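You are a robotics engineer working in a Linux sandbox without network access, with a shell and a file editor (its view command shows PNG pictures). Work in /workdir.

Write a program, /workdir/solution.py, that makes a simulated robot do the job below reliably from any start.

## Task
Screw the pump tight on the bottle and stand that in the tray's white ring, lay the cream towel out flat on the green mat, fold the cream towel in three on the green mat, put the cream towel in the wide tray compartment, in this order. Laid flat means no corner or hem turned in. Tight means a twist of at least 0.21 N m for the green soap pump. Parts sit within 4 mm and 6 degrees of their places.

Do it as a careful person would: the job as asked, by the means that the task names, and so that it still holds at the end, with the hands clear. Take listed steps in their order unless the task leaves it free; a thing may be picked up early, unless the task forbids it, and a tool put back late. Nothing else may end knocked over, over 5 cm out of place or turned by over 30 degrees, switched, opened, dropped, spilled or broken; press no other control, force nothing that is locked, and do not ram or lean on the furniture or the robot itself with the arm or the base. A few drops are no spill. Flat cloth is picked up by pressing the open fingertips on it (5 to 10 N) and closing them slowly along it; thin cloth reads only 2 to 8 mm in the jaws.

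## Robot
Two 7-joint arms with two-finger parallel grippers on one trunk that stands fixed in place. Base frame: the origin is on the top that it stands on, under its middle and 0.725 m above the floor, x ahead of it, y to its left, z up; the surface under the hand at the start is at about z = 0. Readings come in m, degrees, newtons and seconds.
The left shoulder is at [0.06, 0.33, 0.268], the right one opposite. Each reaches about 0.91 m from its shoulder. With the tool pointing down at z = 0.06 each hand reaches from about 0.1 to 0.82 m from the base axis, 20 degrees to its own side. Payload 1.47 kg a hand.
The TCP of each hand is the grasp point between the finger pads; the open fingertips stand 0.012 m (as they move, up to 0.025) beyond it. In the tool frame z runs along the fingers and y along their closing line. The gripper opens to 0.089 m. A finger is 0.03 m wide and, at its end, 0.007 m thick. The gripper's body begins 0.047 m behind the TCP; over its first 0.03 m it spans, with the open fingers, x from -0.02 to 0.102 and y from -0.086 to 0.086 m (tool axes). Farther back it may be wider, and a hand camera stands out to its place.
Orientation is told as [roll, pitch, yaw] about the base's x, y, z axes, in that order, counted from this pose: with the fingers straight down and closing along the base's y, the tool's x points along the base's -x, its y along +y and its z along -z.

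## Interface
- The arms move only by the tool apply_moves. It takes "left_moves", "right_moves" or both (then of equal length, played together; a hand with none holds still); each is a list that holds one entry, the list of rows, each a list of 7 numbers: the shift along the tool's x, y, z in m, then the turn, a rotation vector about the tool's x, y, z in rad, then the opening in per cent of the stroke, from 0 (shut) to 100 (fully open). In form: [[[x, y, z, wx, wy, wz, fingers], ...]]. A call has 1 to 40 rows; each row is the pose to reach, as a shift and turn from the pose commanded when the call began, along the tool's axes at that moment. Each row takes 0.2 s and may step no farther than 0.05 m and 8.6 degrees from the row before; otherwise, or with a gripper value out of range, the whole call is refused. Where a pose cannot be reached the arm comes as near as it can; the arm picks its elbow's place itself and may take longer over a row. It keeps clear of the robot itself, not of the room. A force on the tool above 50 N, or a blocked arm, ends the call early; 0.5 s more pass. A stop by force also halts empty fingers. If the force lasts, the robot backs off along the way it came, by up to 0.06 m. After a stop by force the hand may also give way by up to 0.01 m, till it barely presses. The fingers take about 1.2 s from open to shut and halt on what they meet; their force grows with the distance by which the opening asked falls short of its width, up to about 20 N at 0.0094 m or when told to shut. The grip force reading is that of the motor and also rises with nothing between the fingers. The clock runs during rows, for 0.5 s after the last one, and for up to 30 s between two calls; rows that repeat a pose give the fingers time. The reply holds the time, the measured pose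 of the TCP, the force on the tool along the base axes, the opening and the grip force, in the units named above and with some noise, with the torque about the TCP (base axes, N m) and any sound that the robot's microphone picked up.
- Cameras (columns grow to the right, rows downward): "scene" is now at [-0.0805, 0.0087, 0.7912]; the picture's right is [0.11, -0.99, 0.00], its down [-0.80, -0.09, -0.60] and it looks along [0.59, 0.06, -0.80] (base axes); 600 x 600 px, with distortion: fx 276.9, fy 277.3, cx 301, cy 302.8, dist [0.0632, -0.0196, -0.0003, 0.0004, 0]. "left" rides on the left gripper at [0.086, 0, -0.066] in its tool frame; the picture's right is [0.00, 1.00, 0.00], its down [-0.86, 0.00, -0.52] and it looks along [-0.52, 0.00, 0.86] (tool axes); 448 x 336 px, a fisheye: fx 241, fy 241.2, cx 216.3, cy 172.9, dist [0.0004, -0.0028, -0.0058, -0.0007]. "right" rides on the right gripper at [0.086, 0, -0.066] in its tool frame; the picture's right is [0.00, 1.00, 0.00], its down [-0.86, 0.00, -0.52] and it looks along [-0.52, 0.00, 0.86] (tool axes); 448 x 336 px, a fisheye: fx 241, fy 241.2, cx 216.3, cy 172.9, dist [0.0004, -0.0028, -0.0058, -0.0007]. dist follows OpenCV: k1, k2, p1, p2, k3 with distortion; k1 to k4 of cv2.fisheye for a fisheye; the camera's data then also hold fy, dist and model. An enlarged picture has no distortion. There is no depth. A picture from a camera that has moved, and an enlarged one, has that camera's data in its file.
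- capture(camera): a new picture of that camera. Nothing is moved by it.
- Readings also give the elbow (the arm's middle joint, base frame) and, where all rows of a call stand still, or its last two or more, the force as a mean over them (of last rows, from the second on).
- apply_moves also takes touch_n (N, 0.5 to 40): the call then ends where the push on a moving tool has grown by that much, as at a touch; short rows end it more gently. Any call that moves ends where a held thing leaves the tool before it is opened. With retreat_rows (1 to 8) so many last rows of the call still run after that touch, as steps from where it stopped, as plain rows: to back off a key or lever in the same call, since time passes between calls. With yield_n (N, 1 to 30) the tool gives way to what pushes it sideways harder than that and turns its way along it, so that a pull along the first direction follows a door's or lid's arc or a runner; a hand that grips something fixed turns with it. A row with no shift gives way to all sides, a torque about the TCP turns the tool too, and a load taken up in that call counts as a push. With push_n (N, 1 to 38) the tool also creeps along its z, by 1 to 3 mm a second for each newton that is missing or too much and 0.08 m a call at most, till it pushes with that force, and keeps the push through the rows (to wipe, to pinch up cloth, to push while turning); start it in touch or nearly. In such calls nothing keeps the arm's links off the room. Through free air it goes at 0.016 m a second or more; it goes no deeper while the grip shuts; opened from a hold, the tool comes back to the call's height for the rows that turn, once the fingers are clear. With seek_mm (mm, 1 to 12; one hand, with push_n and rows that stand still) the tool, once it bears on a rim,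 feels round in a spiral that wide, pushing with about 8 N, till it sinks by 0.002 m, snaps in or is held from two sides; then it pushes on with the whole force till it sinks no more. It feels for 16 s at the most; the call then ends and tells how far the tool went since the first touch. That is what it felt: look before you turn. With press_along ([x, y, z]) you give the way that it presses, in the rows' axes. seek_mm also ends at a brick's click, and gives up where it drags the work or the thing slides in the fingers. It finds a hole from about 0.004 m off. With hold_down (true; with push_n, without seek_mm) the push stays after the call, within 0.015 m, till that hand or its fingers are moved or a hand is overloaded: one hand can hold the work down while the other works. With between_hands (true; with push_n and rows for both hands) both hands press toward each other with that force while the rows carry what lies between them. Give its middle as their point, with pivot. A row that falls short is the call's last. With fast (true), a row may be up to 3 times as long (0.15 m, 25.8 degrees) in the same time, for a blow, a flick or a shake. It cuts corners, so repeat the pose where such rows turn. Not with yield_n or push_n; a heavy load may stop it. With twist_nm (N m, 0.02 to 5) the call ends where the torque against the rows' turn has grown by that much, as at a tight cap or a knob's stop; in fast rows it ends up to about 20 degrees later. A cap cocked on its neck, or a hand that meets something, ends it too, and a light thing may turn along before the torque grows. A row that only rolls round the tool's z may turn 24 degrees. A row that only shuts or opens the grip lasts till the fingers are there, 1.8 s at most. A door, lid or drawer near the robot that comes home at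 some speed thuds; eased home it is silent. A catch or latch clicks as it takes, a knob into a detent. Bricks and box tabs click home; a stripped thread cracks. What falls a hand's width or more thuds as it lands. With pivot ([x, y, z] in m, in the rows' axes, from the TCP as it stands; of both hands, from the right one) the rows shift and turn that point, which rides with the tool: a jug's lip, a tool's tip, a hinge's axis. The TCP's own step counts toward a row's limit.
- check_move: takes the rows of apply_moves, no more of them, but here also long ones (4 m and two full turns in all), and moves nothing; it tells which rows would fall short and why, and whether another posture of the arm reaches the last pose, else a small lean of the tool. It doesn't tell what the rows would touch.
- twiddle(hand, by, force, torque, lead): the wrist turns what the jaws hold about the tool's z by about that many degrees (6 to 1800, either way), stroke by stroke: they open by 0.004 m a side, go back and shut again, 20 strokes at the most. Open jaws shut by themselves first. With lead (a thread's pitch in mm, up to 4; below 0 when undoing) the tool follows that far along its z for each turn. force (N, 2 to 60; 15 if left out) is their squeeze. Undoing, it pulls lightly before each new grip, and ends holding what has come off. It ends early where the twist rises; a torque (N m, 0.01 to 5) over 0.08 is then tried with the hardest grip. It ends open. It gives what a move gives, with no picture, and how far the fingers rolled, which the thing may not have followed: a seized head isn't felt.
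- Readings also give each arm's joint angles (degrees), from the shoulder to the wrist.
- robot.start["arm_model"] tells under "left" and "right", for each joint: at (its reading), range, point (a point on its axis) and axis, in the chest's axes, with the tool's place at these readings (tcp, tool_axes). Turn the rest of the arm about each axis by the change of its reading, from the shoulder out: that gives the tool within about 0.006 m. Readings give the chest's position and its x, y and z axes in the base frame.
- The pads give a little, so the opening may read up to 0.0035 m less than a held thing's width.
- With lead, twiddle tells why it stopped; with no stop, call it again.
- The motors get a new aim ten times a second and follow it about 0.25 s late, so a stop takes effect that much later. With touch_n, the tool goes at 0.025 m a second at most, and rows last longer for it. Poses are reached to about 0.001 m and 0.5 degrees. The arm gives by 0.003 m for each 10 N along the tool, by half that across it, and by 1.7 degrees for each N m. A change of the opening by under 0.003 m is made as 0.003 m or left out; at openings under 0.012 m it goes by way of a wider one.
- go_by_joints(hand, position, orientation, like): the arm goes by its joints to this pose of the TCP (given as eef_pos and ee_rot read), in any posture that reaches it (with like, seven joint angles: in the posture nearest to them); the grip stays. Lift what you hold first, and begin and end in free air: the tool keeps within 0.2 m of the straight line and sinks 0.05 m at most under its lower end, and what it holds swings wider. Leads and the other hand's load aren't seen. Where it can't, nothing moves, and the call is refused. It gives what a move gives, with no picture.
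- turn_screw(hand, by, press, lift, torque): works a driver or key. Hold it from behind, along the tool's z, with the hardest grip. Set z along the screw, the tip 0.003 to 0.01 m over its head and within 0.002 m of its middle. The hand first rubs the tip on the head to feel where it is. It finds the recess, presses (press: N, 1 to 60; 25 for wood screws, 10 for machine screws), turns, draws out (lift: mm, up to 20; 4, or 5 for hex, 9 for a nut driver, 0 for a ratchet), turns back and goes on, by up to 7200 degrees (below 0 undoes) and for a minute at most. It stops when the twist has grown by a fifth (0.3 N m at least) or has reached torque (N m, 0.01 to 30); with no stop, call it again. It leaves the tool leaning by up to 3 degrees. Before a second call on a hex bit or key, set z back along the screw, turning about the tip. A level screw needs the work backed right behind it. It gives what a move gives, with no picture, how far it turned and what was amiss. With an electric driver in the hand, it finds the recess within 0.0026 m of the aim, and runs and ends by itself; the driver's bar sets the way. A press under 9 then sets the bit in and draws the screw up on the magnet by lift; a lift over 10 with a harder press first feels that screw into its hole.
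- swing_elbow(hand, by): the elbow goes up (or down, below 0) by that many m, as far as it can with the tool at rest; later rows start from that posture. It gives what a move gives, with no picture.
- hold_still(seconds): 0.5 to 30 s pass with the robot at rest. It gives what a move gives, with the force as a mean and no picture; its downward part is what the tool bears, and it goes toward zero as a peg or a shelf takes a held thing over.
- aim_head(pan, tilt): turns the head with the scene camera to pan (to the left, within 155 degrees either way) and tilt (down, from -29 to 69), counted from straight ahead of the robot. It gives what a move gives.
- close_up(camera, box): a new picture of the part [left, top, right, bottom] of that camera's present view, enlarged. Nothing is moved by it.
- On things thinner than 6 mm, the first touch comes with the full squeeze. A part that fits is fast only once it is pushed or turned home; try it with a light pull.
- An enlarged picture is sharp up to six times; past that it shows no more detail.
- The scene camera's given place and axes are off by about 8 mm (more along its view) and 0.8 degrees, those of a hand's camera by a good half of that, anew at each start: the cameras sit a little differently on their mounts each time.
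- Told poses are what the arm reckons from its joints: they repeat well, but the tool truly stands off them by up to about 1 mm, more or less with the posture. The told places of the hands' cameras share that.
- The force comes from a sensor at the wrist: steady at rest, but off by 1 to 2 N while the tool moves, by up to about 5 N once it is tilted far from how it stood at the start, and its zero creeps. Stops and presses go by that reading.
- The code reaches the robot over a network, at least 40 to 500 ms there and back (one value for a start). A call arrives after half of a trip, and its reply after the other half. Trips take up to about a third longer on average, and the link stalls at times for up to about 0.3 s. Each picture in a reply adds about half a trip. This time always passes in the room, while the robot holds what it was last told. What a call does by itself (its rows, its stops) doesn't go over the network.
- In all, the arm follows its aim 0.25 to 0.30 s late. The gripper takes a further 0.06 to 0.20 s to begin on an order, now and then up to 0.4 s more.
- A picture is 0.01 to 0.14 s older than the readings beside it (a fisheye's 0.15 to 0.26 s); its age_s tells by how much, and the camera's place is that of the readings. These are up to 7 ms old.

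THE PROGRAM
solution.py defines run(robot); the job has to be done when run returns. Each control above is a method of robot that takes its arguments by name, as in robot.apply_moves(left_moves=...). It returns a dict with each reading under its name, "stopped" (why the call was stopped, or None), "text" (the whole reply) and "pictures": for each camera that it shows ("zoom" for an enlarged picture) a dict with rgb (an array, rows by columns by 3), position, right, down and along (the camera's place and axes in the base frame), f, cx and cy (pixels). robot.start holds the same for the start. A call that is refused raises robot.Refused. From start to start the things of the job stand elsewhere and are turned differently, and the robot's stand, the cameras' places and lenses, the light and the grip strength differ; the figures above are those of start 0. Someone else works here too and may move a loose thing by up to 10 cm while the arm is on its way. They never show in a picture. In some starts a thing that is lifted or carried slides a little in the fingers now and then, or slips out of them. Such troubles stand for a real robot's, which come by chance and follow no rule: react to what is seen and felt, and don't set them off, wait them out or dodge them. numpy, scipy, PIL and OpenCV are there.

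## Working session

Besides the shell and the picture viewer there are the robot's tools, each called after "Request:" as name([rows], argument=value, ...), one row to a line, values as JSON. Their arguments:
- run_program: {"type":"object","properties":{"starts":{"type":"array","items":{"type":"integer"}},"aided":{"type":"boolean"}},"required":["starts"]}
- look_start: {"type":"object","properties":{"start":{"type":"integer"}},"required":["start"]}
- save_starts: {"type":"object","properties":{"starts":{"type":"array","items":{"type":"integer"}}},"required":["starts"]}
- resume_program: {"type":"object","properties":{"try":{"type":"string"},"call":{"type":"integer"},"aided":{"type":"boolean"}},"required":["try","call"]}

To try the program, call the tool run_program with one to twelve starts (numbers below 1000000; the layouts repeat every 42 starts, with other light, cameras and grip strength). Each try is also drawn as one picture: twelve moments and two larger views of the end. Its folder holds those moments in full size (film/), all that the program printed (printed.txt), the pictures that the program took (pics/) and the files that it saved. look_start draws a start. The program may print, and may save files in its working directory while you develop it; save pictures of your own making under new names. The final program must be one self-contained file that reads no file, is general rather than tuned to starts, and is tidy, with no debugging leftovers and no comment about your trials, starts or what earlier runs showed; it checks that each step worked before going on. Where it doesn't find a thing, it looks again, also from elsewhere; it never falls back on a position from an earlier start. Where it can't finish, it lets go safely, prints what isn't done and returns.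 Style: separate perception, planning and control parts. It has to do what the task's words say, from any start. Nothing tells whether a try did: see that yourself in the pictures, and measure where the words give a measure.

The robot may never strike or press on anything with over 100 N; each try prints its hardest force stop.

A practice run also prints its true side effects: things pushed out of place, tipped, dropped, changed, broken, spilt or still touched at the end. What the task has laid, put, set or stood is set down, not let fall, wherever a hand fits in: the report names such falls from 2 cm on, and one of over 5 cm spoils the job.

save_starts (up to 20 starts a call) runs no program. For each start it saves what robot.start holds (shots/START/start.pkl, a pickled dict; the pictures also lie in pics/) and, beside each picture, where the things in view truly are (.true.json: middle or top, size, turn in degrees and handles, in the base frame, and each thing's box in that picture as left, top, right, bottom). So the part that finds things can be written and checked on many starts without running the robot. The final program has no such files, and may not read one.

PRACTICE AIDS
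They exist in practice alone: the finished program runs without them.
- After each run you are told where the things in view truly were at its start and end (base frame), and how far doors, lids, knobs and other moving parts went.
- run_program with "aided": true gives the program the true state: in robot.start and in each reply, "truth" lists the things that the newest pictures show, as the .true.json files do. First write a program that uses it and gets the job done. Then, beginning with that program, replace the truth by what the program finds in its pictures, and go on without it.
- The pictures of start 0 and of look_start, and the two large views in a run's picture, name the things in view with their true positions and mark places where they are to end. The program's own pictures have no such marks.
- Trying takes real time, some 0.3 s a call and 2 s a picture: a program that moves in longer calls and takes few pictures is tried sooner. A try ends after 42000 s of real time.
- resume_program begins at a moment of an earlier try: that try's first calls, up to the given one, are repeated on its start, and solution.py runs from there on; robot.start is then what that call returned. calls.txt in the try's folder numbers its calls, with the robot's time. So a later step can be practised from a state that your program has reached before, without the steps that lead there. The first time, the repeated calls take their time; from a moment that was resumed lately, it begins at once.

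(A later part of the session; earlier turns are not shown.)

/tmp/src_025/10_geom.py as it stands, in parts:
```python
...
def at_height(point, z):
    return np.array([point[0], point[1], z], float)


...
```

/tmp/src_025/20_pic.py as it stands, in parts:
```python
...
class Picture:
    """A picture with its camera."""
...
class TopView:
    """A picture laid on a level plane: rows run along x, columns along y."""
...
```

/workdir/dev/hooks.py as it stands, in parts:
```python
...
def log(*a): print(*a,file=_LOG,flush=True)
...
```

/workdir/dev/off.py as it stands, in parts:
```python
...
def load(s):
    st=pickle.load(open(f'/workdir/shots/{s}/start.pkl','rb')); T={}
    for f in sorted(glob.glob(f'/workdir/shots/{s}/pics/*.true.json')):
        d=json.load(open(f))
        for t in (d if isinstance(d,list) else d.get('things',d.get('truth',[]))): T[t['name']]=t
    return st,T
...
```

Request:
run_program(starts=[131,143,145,153,162,154,126,137,127,128,136,167], aided=true)

```text
start 131: the program ran to its end; ended at 1199 s after 515 calls; force stops 0; side effects: none; picture: runs/025_start131/film.png
truly, at the start (base frame, m): washstand tray middle [0.499, -0.154, 0.01], turned -122.0 degrees; ribbed bottle middle [0.545, -0.212, 0.051], turned -122.0 degrees; green soap pump middle [0.438, -0.142, 0.02], turned 155.0 degrees; cream towel middle [0.117, -0.089, 0.018], its own corners [[0.158, -0.198, 0.006], [0.208, -0.107, 0.027], [0.245, 0.015, 0.005], [0.11, -0.172, 0.063]], 33% lying open; green mat top [0.18, -0.015, 0.0], turned 0.0 degrees; wide tray compartment top [0.481, -0.183, 0.005], turned -122.0 degrees; green soap pump head middle [0.405, -0.197, 0.018], slid to -0.0 (shut 0.0, open 0.009)
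truly, at the end (base frame, m): washstand tray middle [0.535, -0.156, 0.01], turned -122.0 degrees; ribbed bottle middle [0.523, -0.039, 0.051], turned -107.0 degrees; green soap pump middle [0.523, -0.039, 0.059], turned 100.0 degrees; cream towel middle [0.508, -0.182, 0.016], its own corners [[0.634, -0.204, 0.026], [0.422, -0.068, 0.019], [0.382, -0.184, 0.028], [0.61, -0.285, 0.016]], 35% lying open; green mat top [0.18, -0.015, 0.0], turned 0.0 degrees; wide tray compartment top [0.516, -0.186, 0.005], turned -122.0 degrees; green soap pump head middle [0.522, -0.033, 0.123], slid to -0.0 (shut 0.0, open 0.009)
truly, parts that move: green soap pump head slides from 0 (shut) to 9 (open) mm: -0 at the start, -0 to -0 on the way, -0 at the end
pump done 201.5 117
EXC RuntimeError('limit')

start 143: the program ran to its end; ended at 759 s after 315 calls; force stops 0; side effects: none; picture: runs/025_start143/film.png
truly, at the start (base frame, m): washstand tray middle [0.451, -0.164, 0.01], turned -116.0 degrees; ribbed bottle middle [0.502, -0.218, 0.051], turned -116.0 degrees; green soap pump middle [0.388, -0.158, 0.02], turned 160.0 degrees; cream towel middle [0.16, -0.026, 0.017], its own corners [[0.199, -0.133, 0.005], [0.265, -0.007, 0.003], [0.288, 0.082, 0.004], [0.163, -0.113, 0.055]], 33% lying open; green mat top [0.18, -0.015, 0.0], turned 0.0 degrees; wide tray compartment top [0.435, -0.195, 0.005], turned -116.0 degrees; green soap pump head middle [0.361, -0.217, 0.018], slid to -0.0 (shut 0.0, open 0.009)
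truly, at the end (base frame, m): washstand tray middle [0.496, -0.174, 0.01], turned -116.0 degrees; ribbed bottle middle [0.475, -0.059, 0.051], turned -100.0 degrees; green soap pump middle [0.475, -0.059, 0.059], turned 80.0 degrees; cream towel middle [0.465, -0.215, 0.019], its own corners [[0.326, -0.214, 0.016], [0.563, -0.302, 0.031], [0.601, -0.202, 0.035], [0.363, -0.122, 0.025]], 34% lying open; green mat top [0.18, -0.015, 0.0], turned 0.0 degrees; wide tray compartment top [0.481, -0.206, 0.005], turned -116.0 degrees
truly, parts that move: green soap pump head slides from 0 (shut) to 9 (open) mm: -0 at the start, -0 to -0 on the way, -0 at the end
pump done 242.9 119
trying the towel again: the fingers closed on nothing
trying the towel again: the fingers closed on nothing
towel done 755.0 314 pump at ring True

start 145: the program ran to its end; ended at 566 s after 265 calls; force stops 0; side effects: none; picture: runs/025_start145/film.png
truly, at the start (base frame, m): washstand tray middle [0.454, -0.147, 0.01], turned -50.0 degrees; ribbed bottle middle [0.524, -0.121, 0.051], turned -50.0 degrees; green soap pump middle [0.424, -0.202, 0.02], turned -134.0 degrees; cream towel middle [0.159, -0.052, 0.018], its own corners [[0.226, -0.145, 0.006], [0.239, -0.048, 0.005], [0.245, 0.087, 0.005], [0.18, -0.138, 0.06]], 32% lying open; green mat top [0.18, -0.015, 0.0], turned 0.0 degrees; wide tray compartment top [0.477, -0.174, 0.005], turned -50.0 degrees; green soap pump head middle [0.466, -0.25, 0.018], slid to -0.0 (shut 0.0, open 0.009)
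truly, at the end (base frame, m): washstand tray middle [0.488, -0.153, 0.01], turned -50.0 degrees; ribbed bottle middle [0.374, -0.125, 0.051], turned -50.0 degrees; green soap pump middle [0.374, -0.125, 0.059], turned 101.0 degrees; cream towel middle [0.515, -0.165, 0.017], its own corners [[0.471, -0.294, 0.018], [0.634, -0.096, 0.022], [0.55, -0.042, 0.041], [0.392, -0.235, 0.033]], 35% lying open; green mat top [0.18, -0.015, 0.0], turned 0.0 degrees; wide tray compartment top [0.511, -0.179, 0.005], turned -50.0 degrees
truly, parts that move: green soap pump head slides from 0 (shut) to 9 (open) mm: -0 at the start, -0 to -0 on the way, -0 at the end
pump done 224.4 125
towel done 564.2 264 pump at ring True

start 153: the program ran to its end; ended at 701 s after 335 calls; force stops 0; side effects: none; picture: runs/025_start153/film.png
truly, at the start (base frame, m): washstand tray middle [0.482, -0.136, 0.01], turned -30.0 degrees; ribbed bottle middle [0.539, -0.088, 0.051], turned -30.0 degrees; green soap pump middle [0.472, -0.198, 0.02], turned -114.0 degrees; cream towel middle [0.17, -0.042, 0.019], its own corners [[0.231, -0.134, 0.003], [0.245, -0.036, 0.004], [0.253, 0.098, 0.005], [0.194, -0.126, 0.059]], 31% lying open; green mat top [0.18, -0.015, 0.0], turned 0.0 degrees; wide tray compartment top [0.512, -0.154, 0.005], turned -30.0 degrees; green soap pump head middle [0.528, -0.229, 0.018], slid to -0.0 (shut 0.0, open 0.009)
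truly, at the end (base frame, m): washstand tray middle [0.523, -0.134, 0.01], turned -29.0 degrees; ribbed bottle middle [0.407, -0.151, 0.051], turned -21.0 degrees; green soap pump middle [0.407, -0.151, 0.059], turned 101.0 degrees; cream towel middle [0.551, -0.158, 0.015], its own corners [[0.443, -0.247, 0.024], [0.554, -0.023, 0.016], [0.648, -0.06, 0.024], [0.543, -0.281, 0.026]], 36% lying open; green mat top [0.18, -0.015, 0.0], turned 0.0 degrees; wide tray compartment top [0.554, -0.152, 0.005], turned -29.0 degrees
truly, parts that move: green soap pump head slides from 0 (shut) to 9 (open) mm: -0 at the start, -0 to -0 on the way, -0 at the end
pump done 194.7 119
trying the towel again: the fingers closed on nothing
towel done 699.4 334 pump at ring True

start 162: the program ran to its end; ended at 860 s after 388 calls; force stops 0; side effects: none; picture: runs/025_start162/film.png
truly, at the start (base frame, m): washstand tray middle [0.476, -0.102, 0.01], turned 32.0 degrees; ribbed bottle middle [0.461, -0.029, 0.051], turned 32.0 degrees; green soap pump middle [0.526, -0.139, 0.02], turned -52.0 degrees; cream towel middle [0.159, 0.005, 0.018], its own corners [[0.242, -0.078, 0.008], [0.238, 0.023, 0.006], [0.228, 0.155, 0.003], [0.197, -0.071, 0.054]], 32% lying open; green mat top [0.18, -0.015, 0.0], turned 0.0 degrees; wide tray compartment top [0.506, -0.084, 0.005], turned 32.0 degrees; green soap pump head middle [0.58, -0.104, 0.018], slid to -0.0 (shut 0.0, open 0.009)
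truly, at the end (base frame, m): washstand tray middle [0.509, -0.107, 0.01], turned 32.0 degrees; ribbed bottle middle [0.466, -0.215, 0.051], turned 14.0 degrees; green soap pump middle [0.466, -0.215, 0.059], turned -159.0 degrees; cream towel middle [0.535, -0.11, 0.015], its own corners [[0.641, -0.183, 0.038], [0.511, 0.03, 0.012], [0.425, -0.02, 0.014], [0.541, -0.25, 0.021]], 35% lying open; green mat top [0.18, -0.015, 0.0], turned 0.0 degrees; wide tray compartment top [0.538, -0.089, 0.005], turned 32.0 degrees
truly, parts that move: green soap pump head slides from 0 (shut) to 9 (open) mm: -0 at the start, -0 to -0 on the way, -0 at the end
pump done 210.1 122
trying the towel again: the fingers closed on nothing
towel done 858.0 387 pump at ring True

start 154: the program ran to its end; ended at 509 s after 257 calls; force stops 0; side effects: none; picture: runs/025_start154/film.png
truly, at the start (base frame, m): washstand tray middle [0.382, -0.311, 0.01], turned 24.0 degrees; ribbed bottle middle [0.376, -0.237, 0.051], turned 24.0 degrees; green soap pump middle [0.426, -0.355, 0.02], turned -59.0 degrees; cream towel middle [0.362, 0.047, 0.019], its own corners [[0.25, 0.036, 0.006], [0.332, -0.029, 0.005], [0.454, -0.088, 0.006], [0.277, 0.069, 0.058]], 31% lying open; green mat top [0.335, -0.03, 0.0], turned -90.0 degrees; wide tray compartment top [0.414, -0.297, 0.005], turned 24.0 degrees; green soap pump head middle [0.484, -0.327, 0.018], slid to -0.0 (shut 0.0, open 0.009); blue barred rocker middle [0.325, 0.283, 0.021], turned -90.0 degrees; blank module middle [0.235, 0.242, 0.016], turned -87.0 degrees
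truly, at the end (base frame, m): washstand tray middle [0.382, -0.311, 0.01], turned 24.0 degrees; ribbed bottle middle [0.326, -0.412, 0.051], turned 13.0 degrees; green soap pump middle [0.326, -0.412, 0.059], turned -122.0 degrees; cream towel middle [0.416, -0.291, 0.018], its own corners [[0.519, -0.385, 0.031], [0.4, -0.163, 0.03], [0.303, -0.207, 0.038], [0.419, -0.429, 0.03]], 32% lying open; green mat top [0.335, -0.03, 0.0], turned -90.0 degrees; wide tray compartment top [0.414, -0.297, 0.005], turned 24.0 degrees
truly, parts that move: green soap pump head slides from 0 (shut) to 9 (open) mm: -0 at the start, -0 to -0 on the way, -0 at the end
pump done 200.8 127
towel done 508.2 256 pump at ring True

start 126: the program ran to its end; ended at 675 s after 282 calls; force stops 0; side effects: none; picture: runs/025_start126/film.png
truly, at the start (base frame, m): washstand tray middle [0.563, -0.204, 0.01], turned 77.0 degrees; ribbed bottle middle [0.5, -0.164, 0.051], turned 77.0 degrees; green soap pump middle [0.625, -0.195, 0.02], turned -6.0 degrees; cream towel middle [0.355, 0.223, 0.018], its own corners [[0.265, 0.15, 0.007], [0.408, 0.131, 0.003], [0.484, 0.124, 0.003], [0.272, 0.19, 0.058]], 32% lying open; green mat top [0.385, 0.12, 0.0], turned -90.0 degrees; wide tray compartment top [0.571, -0.17, 0.005], turned 77.0 degrees; green soap pump head middle [0.638, -0.132, 0.018], slid to -0.0 (shut 0.0, open 0.009); blank module middle [0.285, 0.392, 0.016], turned -87.0 degrees; blue barred rocker middle [0.375, 0.433, 0.021], turned -90.0 degrees
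truly, at the end (base frame, m): washstand tray middle [0.563, -0.204, 0.01], turned 77.0 degrees; ribbed bottle middle [0.61, -0.312, 0.051], turned 58.0 degrees; green soap pump middle [0.61, -0.312, 0.059], turned -161.0 degrees; cream towel middle [0.583, -0.177, 0.016], its own corners [[0.687, -0.258, 0.024], [0.444, -0.191, 0.009], [0.468, -0.095, 0.027], [0.713, -0.152, 0.032]], 34% lying open; green mat top [0.385, 0.12, 0.0], turned -90.0 degrees; wide tray compartment top [0.571, -0.17, 0.005], turned 77.0 degrees
truly, parts that move: green soap pump head slides from 0 (shut) to 9 (open) mm: -0 at the start, -0 to -0 on the way, -0 at the end
pump done 213.3 117
towel done 672.4 281 pump at ring True

start 137: the program ran to its end; ended at 557 s after 270 calls; force stops 0; side effects: none; picture: runs/025_start137/film.png
truly, at the start (base frame, m): washstand tray middle [0.227, 0.002, 0.01], turned 171.0 degrees; ribbed bottle middle [0.191, -0.063, 0.051], turned 171.0 degrees; green soap pump middle [0.214, 0.063, 0.02], turned 88.0 degrees; cream towel middle [0.595, 0.026, 0.019], its own corners [[0.595, 0.136, 0.006], [0.522, 0.061, 0.005], [0.444, -0.04, 0.005], [0.62, 0.104, 0.055]], 31% lying open; green mat top [0.52, 0.015, 0.0], turned -180.0 degrees; wide tray compartment top [0.193, 0.008, 0.005], turned 171.0 degrees; green soap pump head middle [0.15, 0.072, 0.018], slid to -0.0 (shut 0.0, open 0.009)
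truly, at the end (base frame, m): washstand tray middle [0.227, 0.002, 0.01], turned 171.0 degrees; ribbed bottle middle [0.33, 0.055, 0.051], turned 147.0 degrees; green soap pump middle [0.33, 0.055, 0.059], turned -101.0 degrees; cream towel middle [0.198, 0.005, 0.017], its own corners [[0.25, -0.121, 0.029], [0.251, 0.127, 0.022], [0.133, 0.143, 0.009], [0.136, -0.113, 0.034]], 35% lying open; green mat top [0.52, 0.015, 0.0], turned -180.0 degrees; wide tray compartment top [0.193, 0.008, 0.005], turned 171.0 degrees
truly, parts that move: green soap pump head slides from 0 (shut) to 9 (open) mm: -0 at the start, -0 to -0 on the way, -0 at the end
pump done 208.0 126
towel done 556.0 269 pump at ring True

start 127: the program ran to its end; ended at 570 s after 250 calls; force stops 0; side effects: none; picture: runs/025_start127/film.png
truly, at the start (base frame, m): washstand tray middle [0.544, -0.109, 0.01], turned -104.0 degrees; ribbed bottle middle [0.606, -0.15, 0.051], turned -104.0 degrees; green soap pump middle [0.482, -0.118, 0.02], turned 173.0 degrees; cream towel middle [0.158, -0.064, 0.019], its own corners [[0.213, -0.169, 0.007], [0.239, -0.072, 0.007], [0.27, 0.057, 0.006], [0.172, -0.147, 0.052]], 31% lying open; green mat top [0.18, -0.015, 0.0], turned 0.0 degrees; wide tray compartment top [0.536, -0.143, 0.005], turned -104.0 degrees; green soap pump head middle [0.468, -0.18, 0.018], slid to -0.0 (shut 0.0, open 0.009)
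truly, at the end (base frame, m): washstand tray middle [0.544, -0.109, 0.01], turned -104.0 degrees; ribbed bottle middle [0.497, -0.003, 0.051], turned -100.0 degrees; green soap pump middle [0.497, -0.003, 0.059], turned 100.0 degrees; cream towel middle [0.535, -0.131, 0.016], its own corners [[0.417, -0.166, 0.046], [0.66, -0.207, 0.022], [0.675, -0.109, 0.026], [0.422, -0.057, 0.019]], 35% lying open; green mat top [0.18, -0.015, 0.0], turned 0.0 degrees; wide tray compartment top [0.536, -0.143, 0.005], turned -104.0 degrees
truly, parts that move: green soap pump head slides from 0 (shut) to 9 (open) mm: -0 at the start, -0 to -0 on the way, -0 at the end
pump done 231.9 123
towel done 567.6 249 pump at ring True

start 128: the program ran to its end; ended at 566 s after 257 calls; force stops 0; side effects: none; picture: runs/025_start128/film.png
truly, at the start (base frame, m): washstand tray middle [0.341, -0.32, 0.01], turned -10.0 degrees; ribbed bottle middle [0.378, -0.256, 0.051], turned -10.0 degrees; green soap pump middle [0.352, -0.382, 0.02], turned -94.0 degrees; cream towel middle [0.335, 0.081, 0.019], its own corners [[0.229, 0.029, 0.005], [0.329, -0.005, 0.005], [0.463, -0.025, 0.004], [0.25, 0.072, 0.056]], 32% lying open; green mat top [0.385, 0.02, 0.0], turned -90.0 degrees; wide tray compartment top [0.375, -0.327, 0.005], turned -10.0 degrees; green soap pump head middle [0.416, -0.392, 0.018], slid to -0.0 (shut 0.0, open 0.009); blue barred rocker middle [0.375, 0.333, 0.021], turned -90.0 degrees
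truly, at the end (base frame, m): washstand tray middle [0.341, -0.32, 0.01], turned -10.0 degrees; ribbed bottle middle [0.235, -0.372, 0.051], turned 98.0 degrees; green soap pump middle [0.235, -0.372, 0.059], turned 162.0 degrees; cream towel middle [0.374, -0.333, 0.016], its own corners [[0.406, -0.465, 0.029], [0.451, -0.214, 0.023], [0.337, -0.199, 0.03], [0.297, -0.45, 0.029]], 34% lying open; green mat top [0.385, 0.02, 0.0], turned -90.0 degrees; wide tray compartment top [0.375, -0.327, 0.005], turned -10.0 degrees
truly, parts that move: green soap pump head slides from 0 (shut) to 9 (open) mm: -0 at the start, -0 to -0 on the way, -0 at the end
pump done 230.1 135
towel done 564.2 256 pump at ring True

start 136: the program ran to its end; ended at 707 s after 326 calls; force stops 0; side effects: none; picture: runs/025_start136/film.png
truly, at the start (base frame, m): washstand tray middle [0.518, 0.063, 0.01], turned -100.0 degrees; ribbed bottle middle [0.583, 0.026, 0.051], turned -100.0 degrees; green soap pump middle [0.457, 0.051, 0.02], turned 176.0 degrees; cream towel middle [0.179, -0.08, 0.019], its own corners [[0.226, -0.186, 0.006], [0.26, -0.093, 0.006], [0.294, 0.035, 0.005], [0.185, -0.165, 0.058]], 31% lying open; green mat top [0.18, -0.015, 0.0], turned 0.0 degrees; wide tray compartment top [0.512, 0.028, 0.005], turned -100.0 degrees; green soap pump head middle [0.447, -0.013, 0.018], slid to -0.0 (shut 0.0, open 0.009)
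truly, at the end (base frame, m): washstand tray middle [0.518, 0.063, 0.01], turned -100.0 degrees; ribbed bottle middle [0.465, 0.167, 0.051], turned -131.0 degrees; green soap pump middle [0.465, 0.167, 0.059], turned 20.0 degrees; cream towel middle [0.508, 0.036, 0.019], its own corners [[0.615, 0.066, 0.022], [0.393, 0.109, 0.028], [0.388, -0.003, 0.028], [0.621, -0.026, 0.027]], 31% lying open; green mat top [0.18, -0.015, 0.0], turned 0.0 degrees; wide tray compartment top [0.512, 0.028, 0.005], turned -100.0 degrees
truly, parts that move: green soap pump head slides from 0 (shut) to 9 (open) mm: -0 at the start, -0 to -0 on the way, -0 at the end
pump done 218.7 126
towel done 705.7 325 pump at ring True

start 167: the program ran to its end; ended at 659 s after 297 calls; force stops 0; side effects: none; picture: runs/025_start167/film.png
truly, at the start (base frame, m): washstand tray middle [0.505, 0.042, 0.01], turned -17.0 degrees; ribbed bottle middle [0.55, 0.102, 0.051], turned -17.0 degrees; green soap pump middle [0.51, -0.02, 0.02], turned -100.0 degrees; cream towel middle [0.162, -0.044, 0.018], its own corners [[0.228, -0.142, 0.005], [0.258, -0.032, 0.023], [0.257, 0.097, 0.004], [0.188, -0.126, 0.054]], 32% lying open; green mat top [0.18, -0.015, 0.0], turned 0.0 degrees; wide tray compartment top [0.539, 0.032, 0.005], turned -17.0 degrees; green soap pump head middle [0.572, -0.037, 0.018], slid to -0.0 (shut 0.0, open 0.009)
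truly, at the end (base frame, m): washstand tray middle [0.505, 0.042, 0.01], turned -17.0 degrees; ribbed bottle middle [0.396, 0.002, 0.051], turned -45.0 degrees; green soap pump middle [0.396, 0.002, 0.059], turned 179.0 degrees; cream towel middle [0.544, 0.034, 0.017], its own corners [[0.56, -0.099, 0.027], [0.626, 0.137, 0.027], [0.518, 0.164, 0.034], [0.468, -0.076, 0.025]], 33% lying open; green mat top [0.18, -0.015, 0.0], turned 0.0 degrees; wide tray compartment top [0.539, 0.032, 0.005], turned -17.0 degrees
truly, parts that move: green soap pump head slides from 0 (shut) to 9 (open) mm: -0 at the start, -0 to 9 on the way, -0 at the end
pump done 238.5 129
trying the towel again: the fingers closed on nothing
towel done 656.5 296 pump at ring True
```

```bash
cd /workdir && ls runs | grep 025 && cat dev/lg.sh dev/looks.py && for s in 131 143 145 153 162 154 126 137 127 128 136 167; do echo "== $s: $(grep -o 't=[0-9.]*/[0-9]*' runs/025_start$s/log.txt | tail -1)"; done
```

```text
025_start126
025_start127
025_start128
025_start131
025_start136
025_start137
025_start143
025_start145
025_start153
025_start154
025_start162
025_start167
#!/bin/bash
# lg.sh run start from to : log between two call numbers
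awk -v a=$3 -v b=$4 '/^#[0-9]+ /{n=substr($1,2)+0} n>=a&&n<=b' /workdir/runs/$1_start$2/log.txt | grep -vE "^(ENTER|LEAVE) lies_flat|^ENTER lay_by_hem|force on the tool changed" | sed -E 's/ T=\[[^]]*\]//; s/,\[.Corner.*\]\) Box/ Box/; s/np.False_/s/g; s/np.True_/L/g; s/,.press_along.: \[[^]]*\]//; s/\/[0-9]+ ([lr]) p=/ \1 /' | cut -c1-${5:-260}
# looks.py run out start... : rows of top views per start; unchanged looks are skipped
import sys,re
exec(open('/workdir/dev/off.py').read())
def steps(d):
    txt=open(d+'/log.txt').read(); txt=txt[txt.index('TOWEL'):] if '\nTOWEL' in txt else txt
    out=[]; note=''
    for l in txt.split('\n'):
        if l.startswith('LAY'):
            m=re.search(r'face (\S+) var (\S+)',l); note+=(f"{m[2]}{'f' if m[1]=='-1' else ''}" if m else '')+('L' if '[0.418' in l else 's' if '[0.257' in l else '')+' '
        elif l.startswith('ENTER fold'): note+='fold '
        elif l.startswith('ENTER stow'): note+='stow '
        elif l.startswith('RAISE'): note+='X '
        elif l.startswith('LOOK'): out.append((int(l.split()[1]),note)); note=''
    return out
def tiles(d,size=200):
    out=[]; last=None
    for n,note in steps(d):
        D=pickle.load(open(f'{d}/c{n:03d}.pkl','rb')); p=Picture(D['pic'],D['cast']); t=D['truth'].get('cream towel'); C=np.array(t['own_corners'])
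        if last is not None and np.abs(C-last).max()<0.008: continue
        last=C; c=at_height(t['centre'],0); v=TopView(p,c,0.28,0.56/size,0.004); im=np.clip(v.colours*170/np.percentile(v.colours,93),0,255).astype(np.uint8)[::-1,::-1,::-1].copy()[:size,:size]
        im=np.ascontiguousarray(im)
        for k,q in enumerate(C):
            u=(q[:2]-c[:2])/0.56*size; cv2.circle(im,(int(size/2-u[1]),int(size/2-u[0])),2,[(0,0,255),(0,255,0),(255,0,0),(0,255,255)][k],-1)
        cv2.putText(im,f"{d.split('start')[1]}#{n} {t['lies_open']}",(2,12),0,0.42,(255,255,255),1); cv2.putText(im,note,(2,size-5),0,0.5,(0,255,255),1); out.append(im)
    return out
if __name__=='__main__':
    rows=[tiles(f'/workdir/runs/{sys.argv[1]}_start{s}') for s in sys.argv[3:]]; w=min(max(map(len,rows)),10); R=[]
    for r in rows:
        for i in range(0,len(r),w): R.append(np.hstack(r[i:i+w]+[np.zeros_like(r[0])]*(w-len(r[i:i+w]))))
    cv2.imwrite(sys.argv[2],np.vstack(R))
== 131: t=1198.5/8189
== 143: t=755.0/4653
== 145: t=564.2/3894
== 153: t=699.4/4904
== 162: t=858.0/6022
== 154: t=508.2/3738
== 126: t=672.4/4803
== 137: t=556.0/3862
== 127: t=567.6/3859
== 128: t=564.2/3845
== 136: t=705.7/4947
== 167: t=656.5/4172
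```

```bash
cd /workdir && python3 dev/looks.py 025 /tmp/l1.png 131 143 145 153 162 154 && python3 dev/looks.py 025 /tmp/l2.png 126 137 127 128 136 167 && python3 -c "
import cv2
for f in ('l1','l2'): print(cv2.imread('/tmp/'+f+'.png').shape)"
```

```text
(1800, 2000, 3)
(1200, 2000, 3)
```

View /tmp/l1.png

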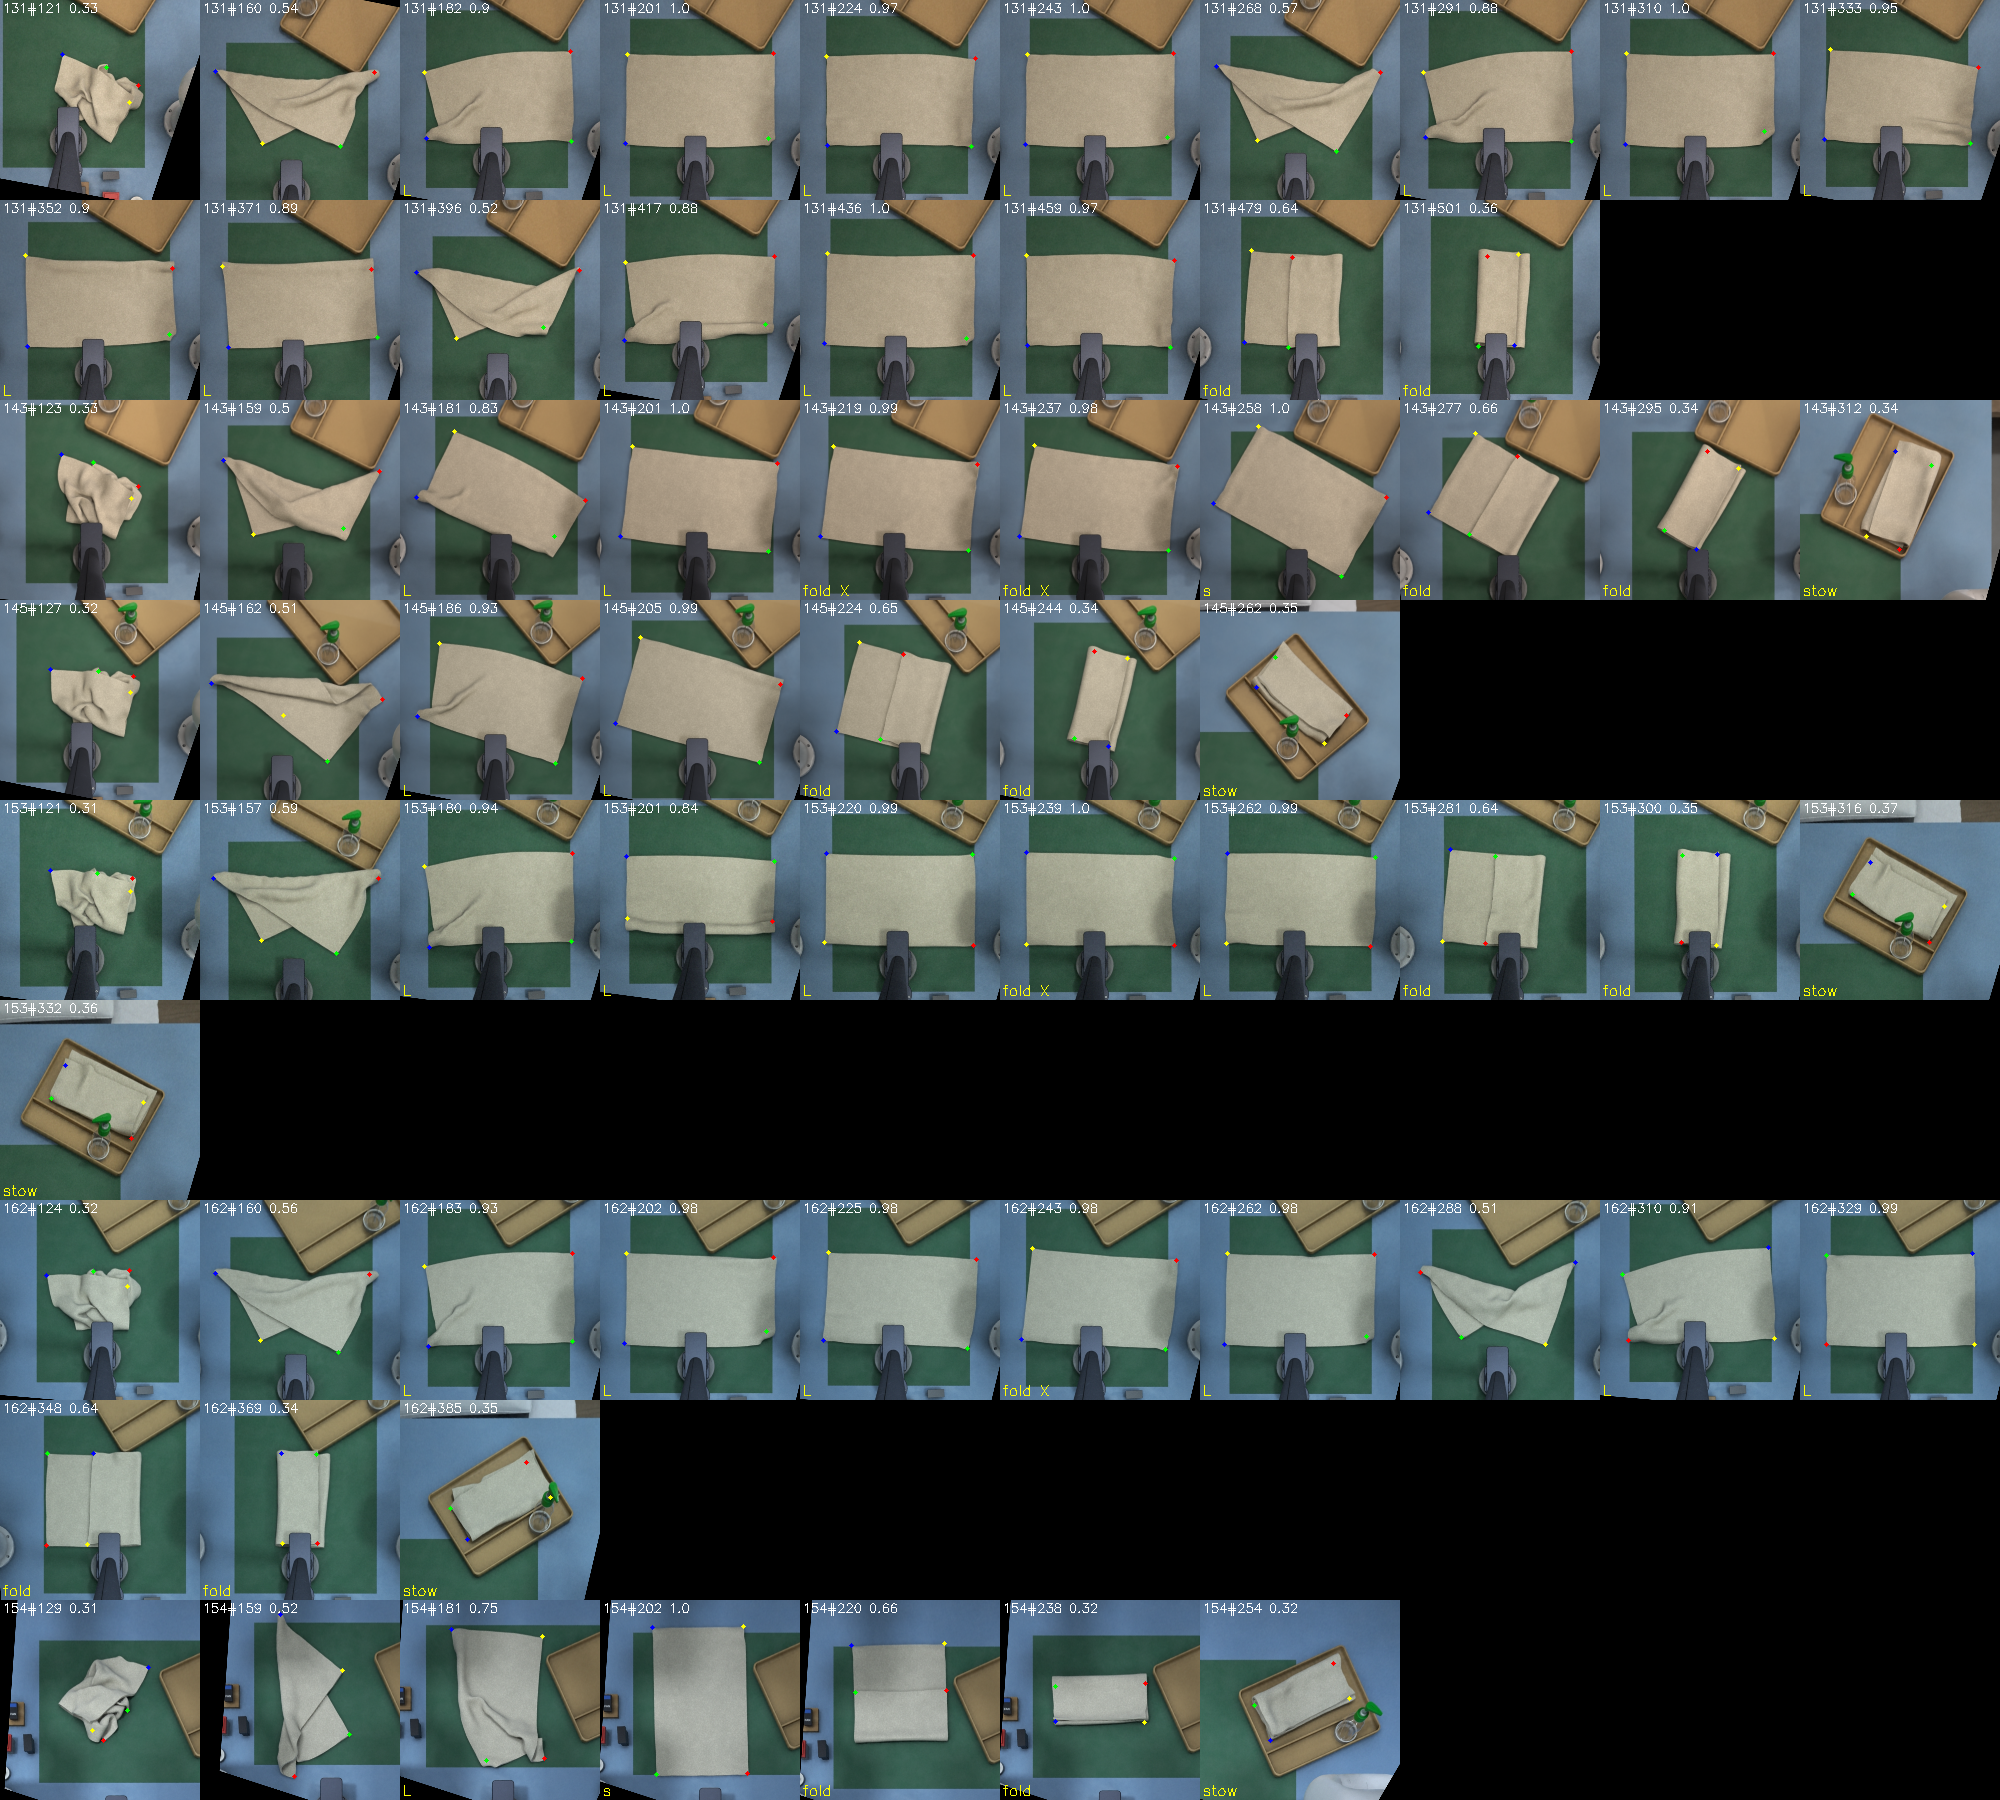

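View /tmp/l2.png

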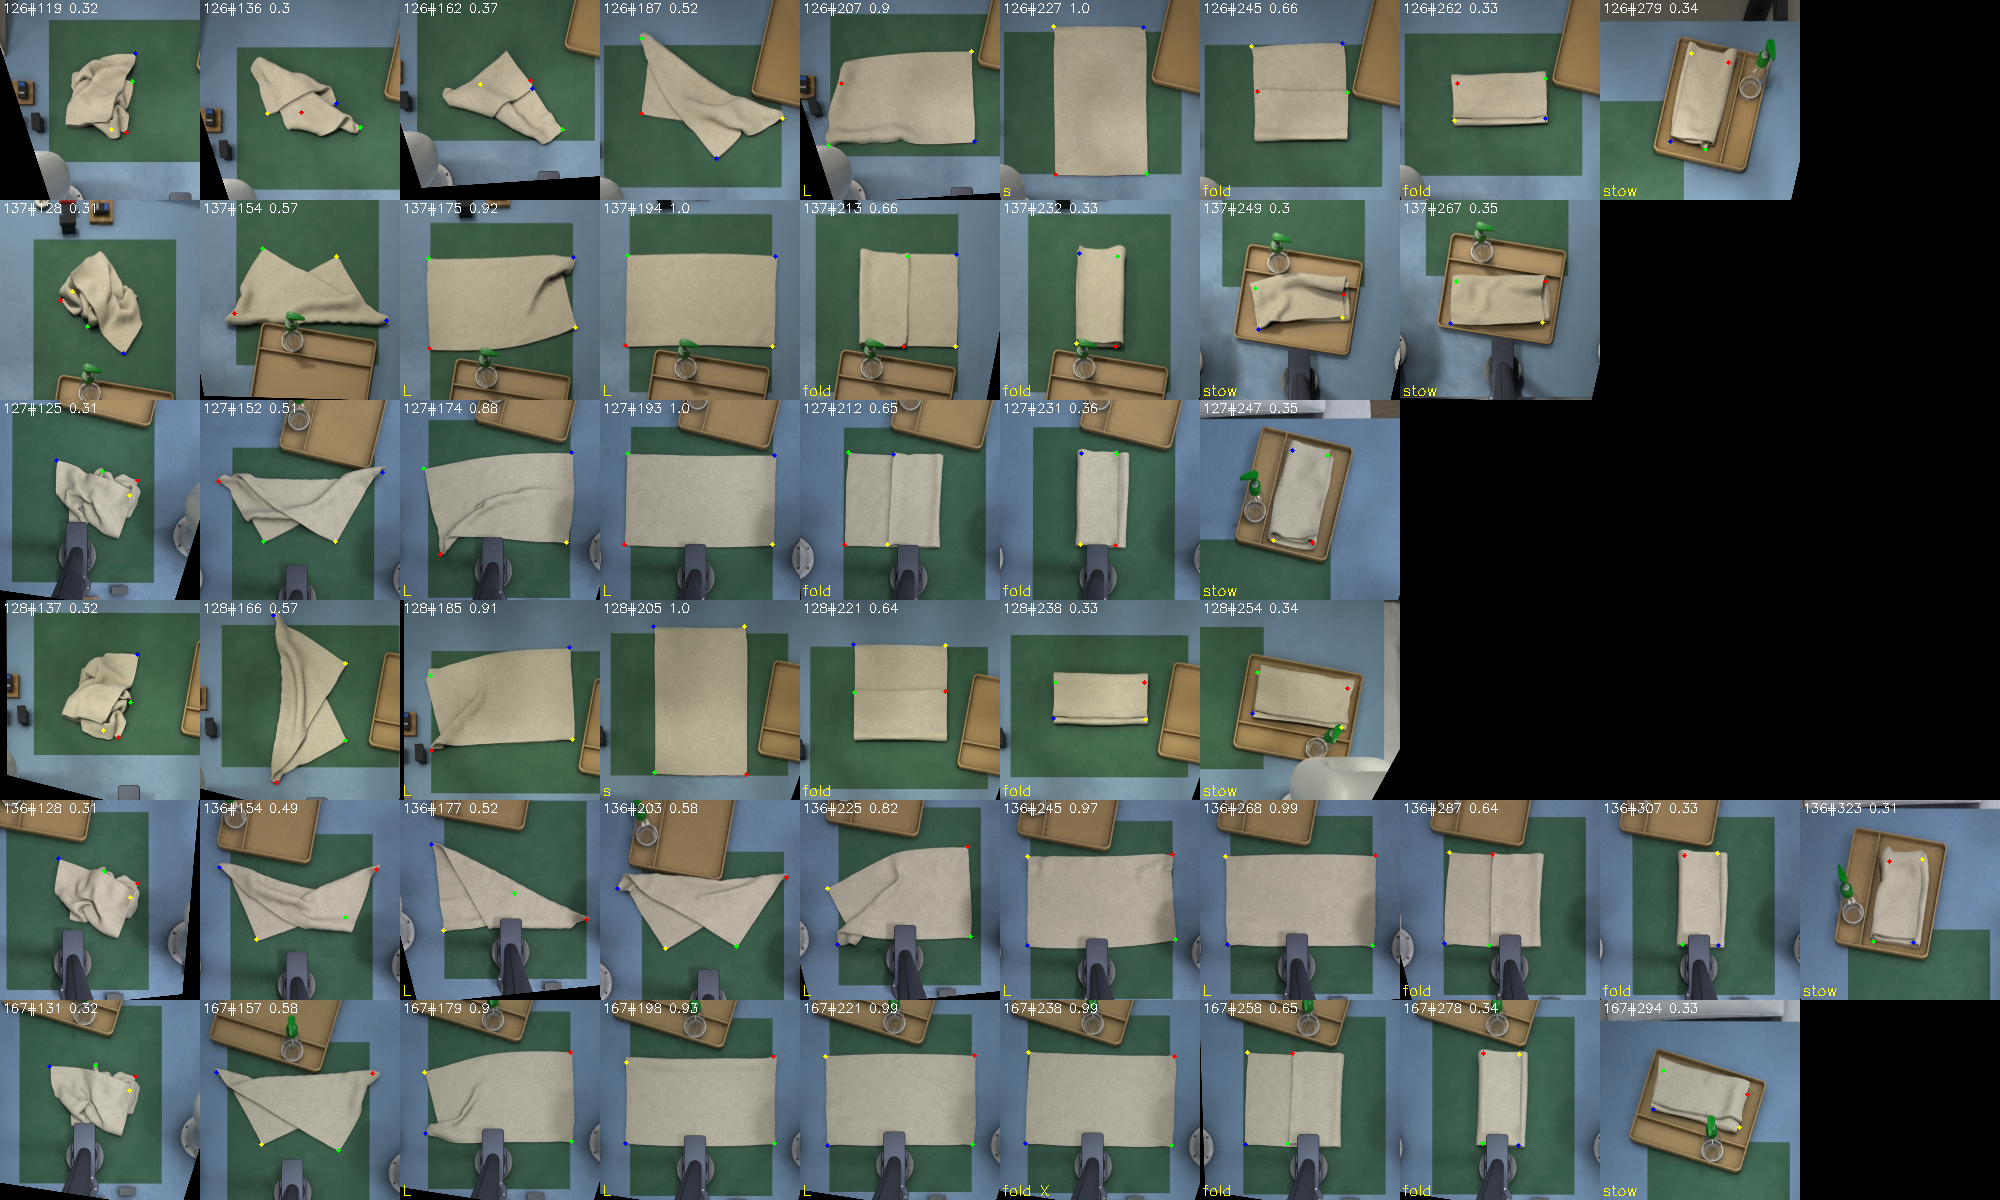

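```bash
cd /workdir && cat > dev/ends.py <<'EOF'
# ends.py run out starts... : the packet before and after stowing, enlarged
import sys,re
exec(open('/workdir/dev/off.py').read())
rows=[]
for s in sys.argv[3:]:
    d=f'/workdir/runs/{sys.argv[1]}_start{s}'; txt=open(d+'/log.txt').read()
    ns=[int(l.split()[1]) for l in txt.split('\n') if l.startswith('LOOK') and ('folds=2' in l)]
    T=[]
    for n in ([ns[0],ns[-1]] if ns else []):
        D=pickle.load(open(f'{d}/c{n+1:03d}.pkl','rb')); p=Picture(D['pic'],D['cast']); t=D['truth']['cream towel']; C=np.array(t['own_corners']); c=at_height(t['centre'],0); size=330
        v=TopView(p,c,0.19,0.38/size,0.02); im=np.ascontiguousarray(np.clip(v.colours*190/np.percentile(v.colours,93),0,255).astype(np.uint8)[::-1,::-1,::-1][:size,:size])
        for k,q in enumerate(C):
            u=(q[:2]-c[:2])/0.38*size; cv2.circle(im,(int(size/2-u[1]),int(size/2-u[0])),2,[(0,0,255),(0,255,0),(255,0,0),(0,255,255)][k],-1)
        cv2.putText(im,f"{s}#{n} {t['lies_open']} top {t['top_z']}",(2,12),0,0.45,(255,255,255),1); T.append(im)
    if T: rows.append(np.hstack(T))
while len(rows)%3: rows.append(0*rows[0])
cv2.imwrite(sys.argv[2],np.vstack([np.hstack(rows[i:i+3]) for i in range(0,len(rows),3)]))
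EOF
python3 dev/ends.py 025 /tmp/e.png 131 143 145 153 162 154 126 137 127 128 136 167
```

```text
(no output)
```

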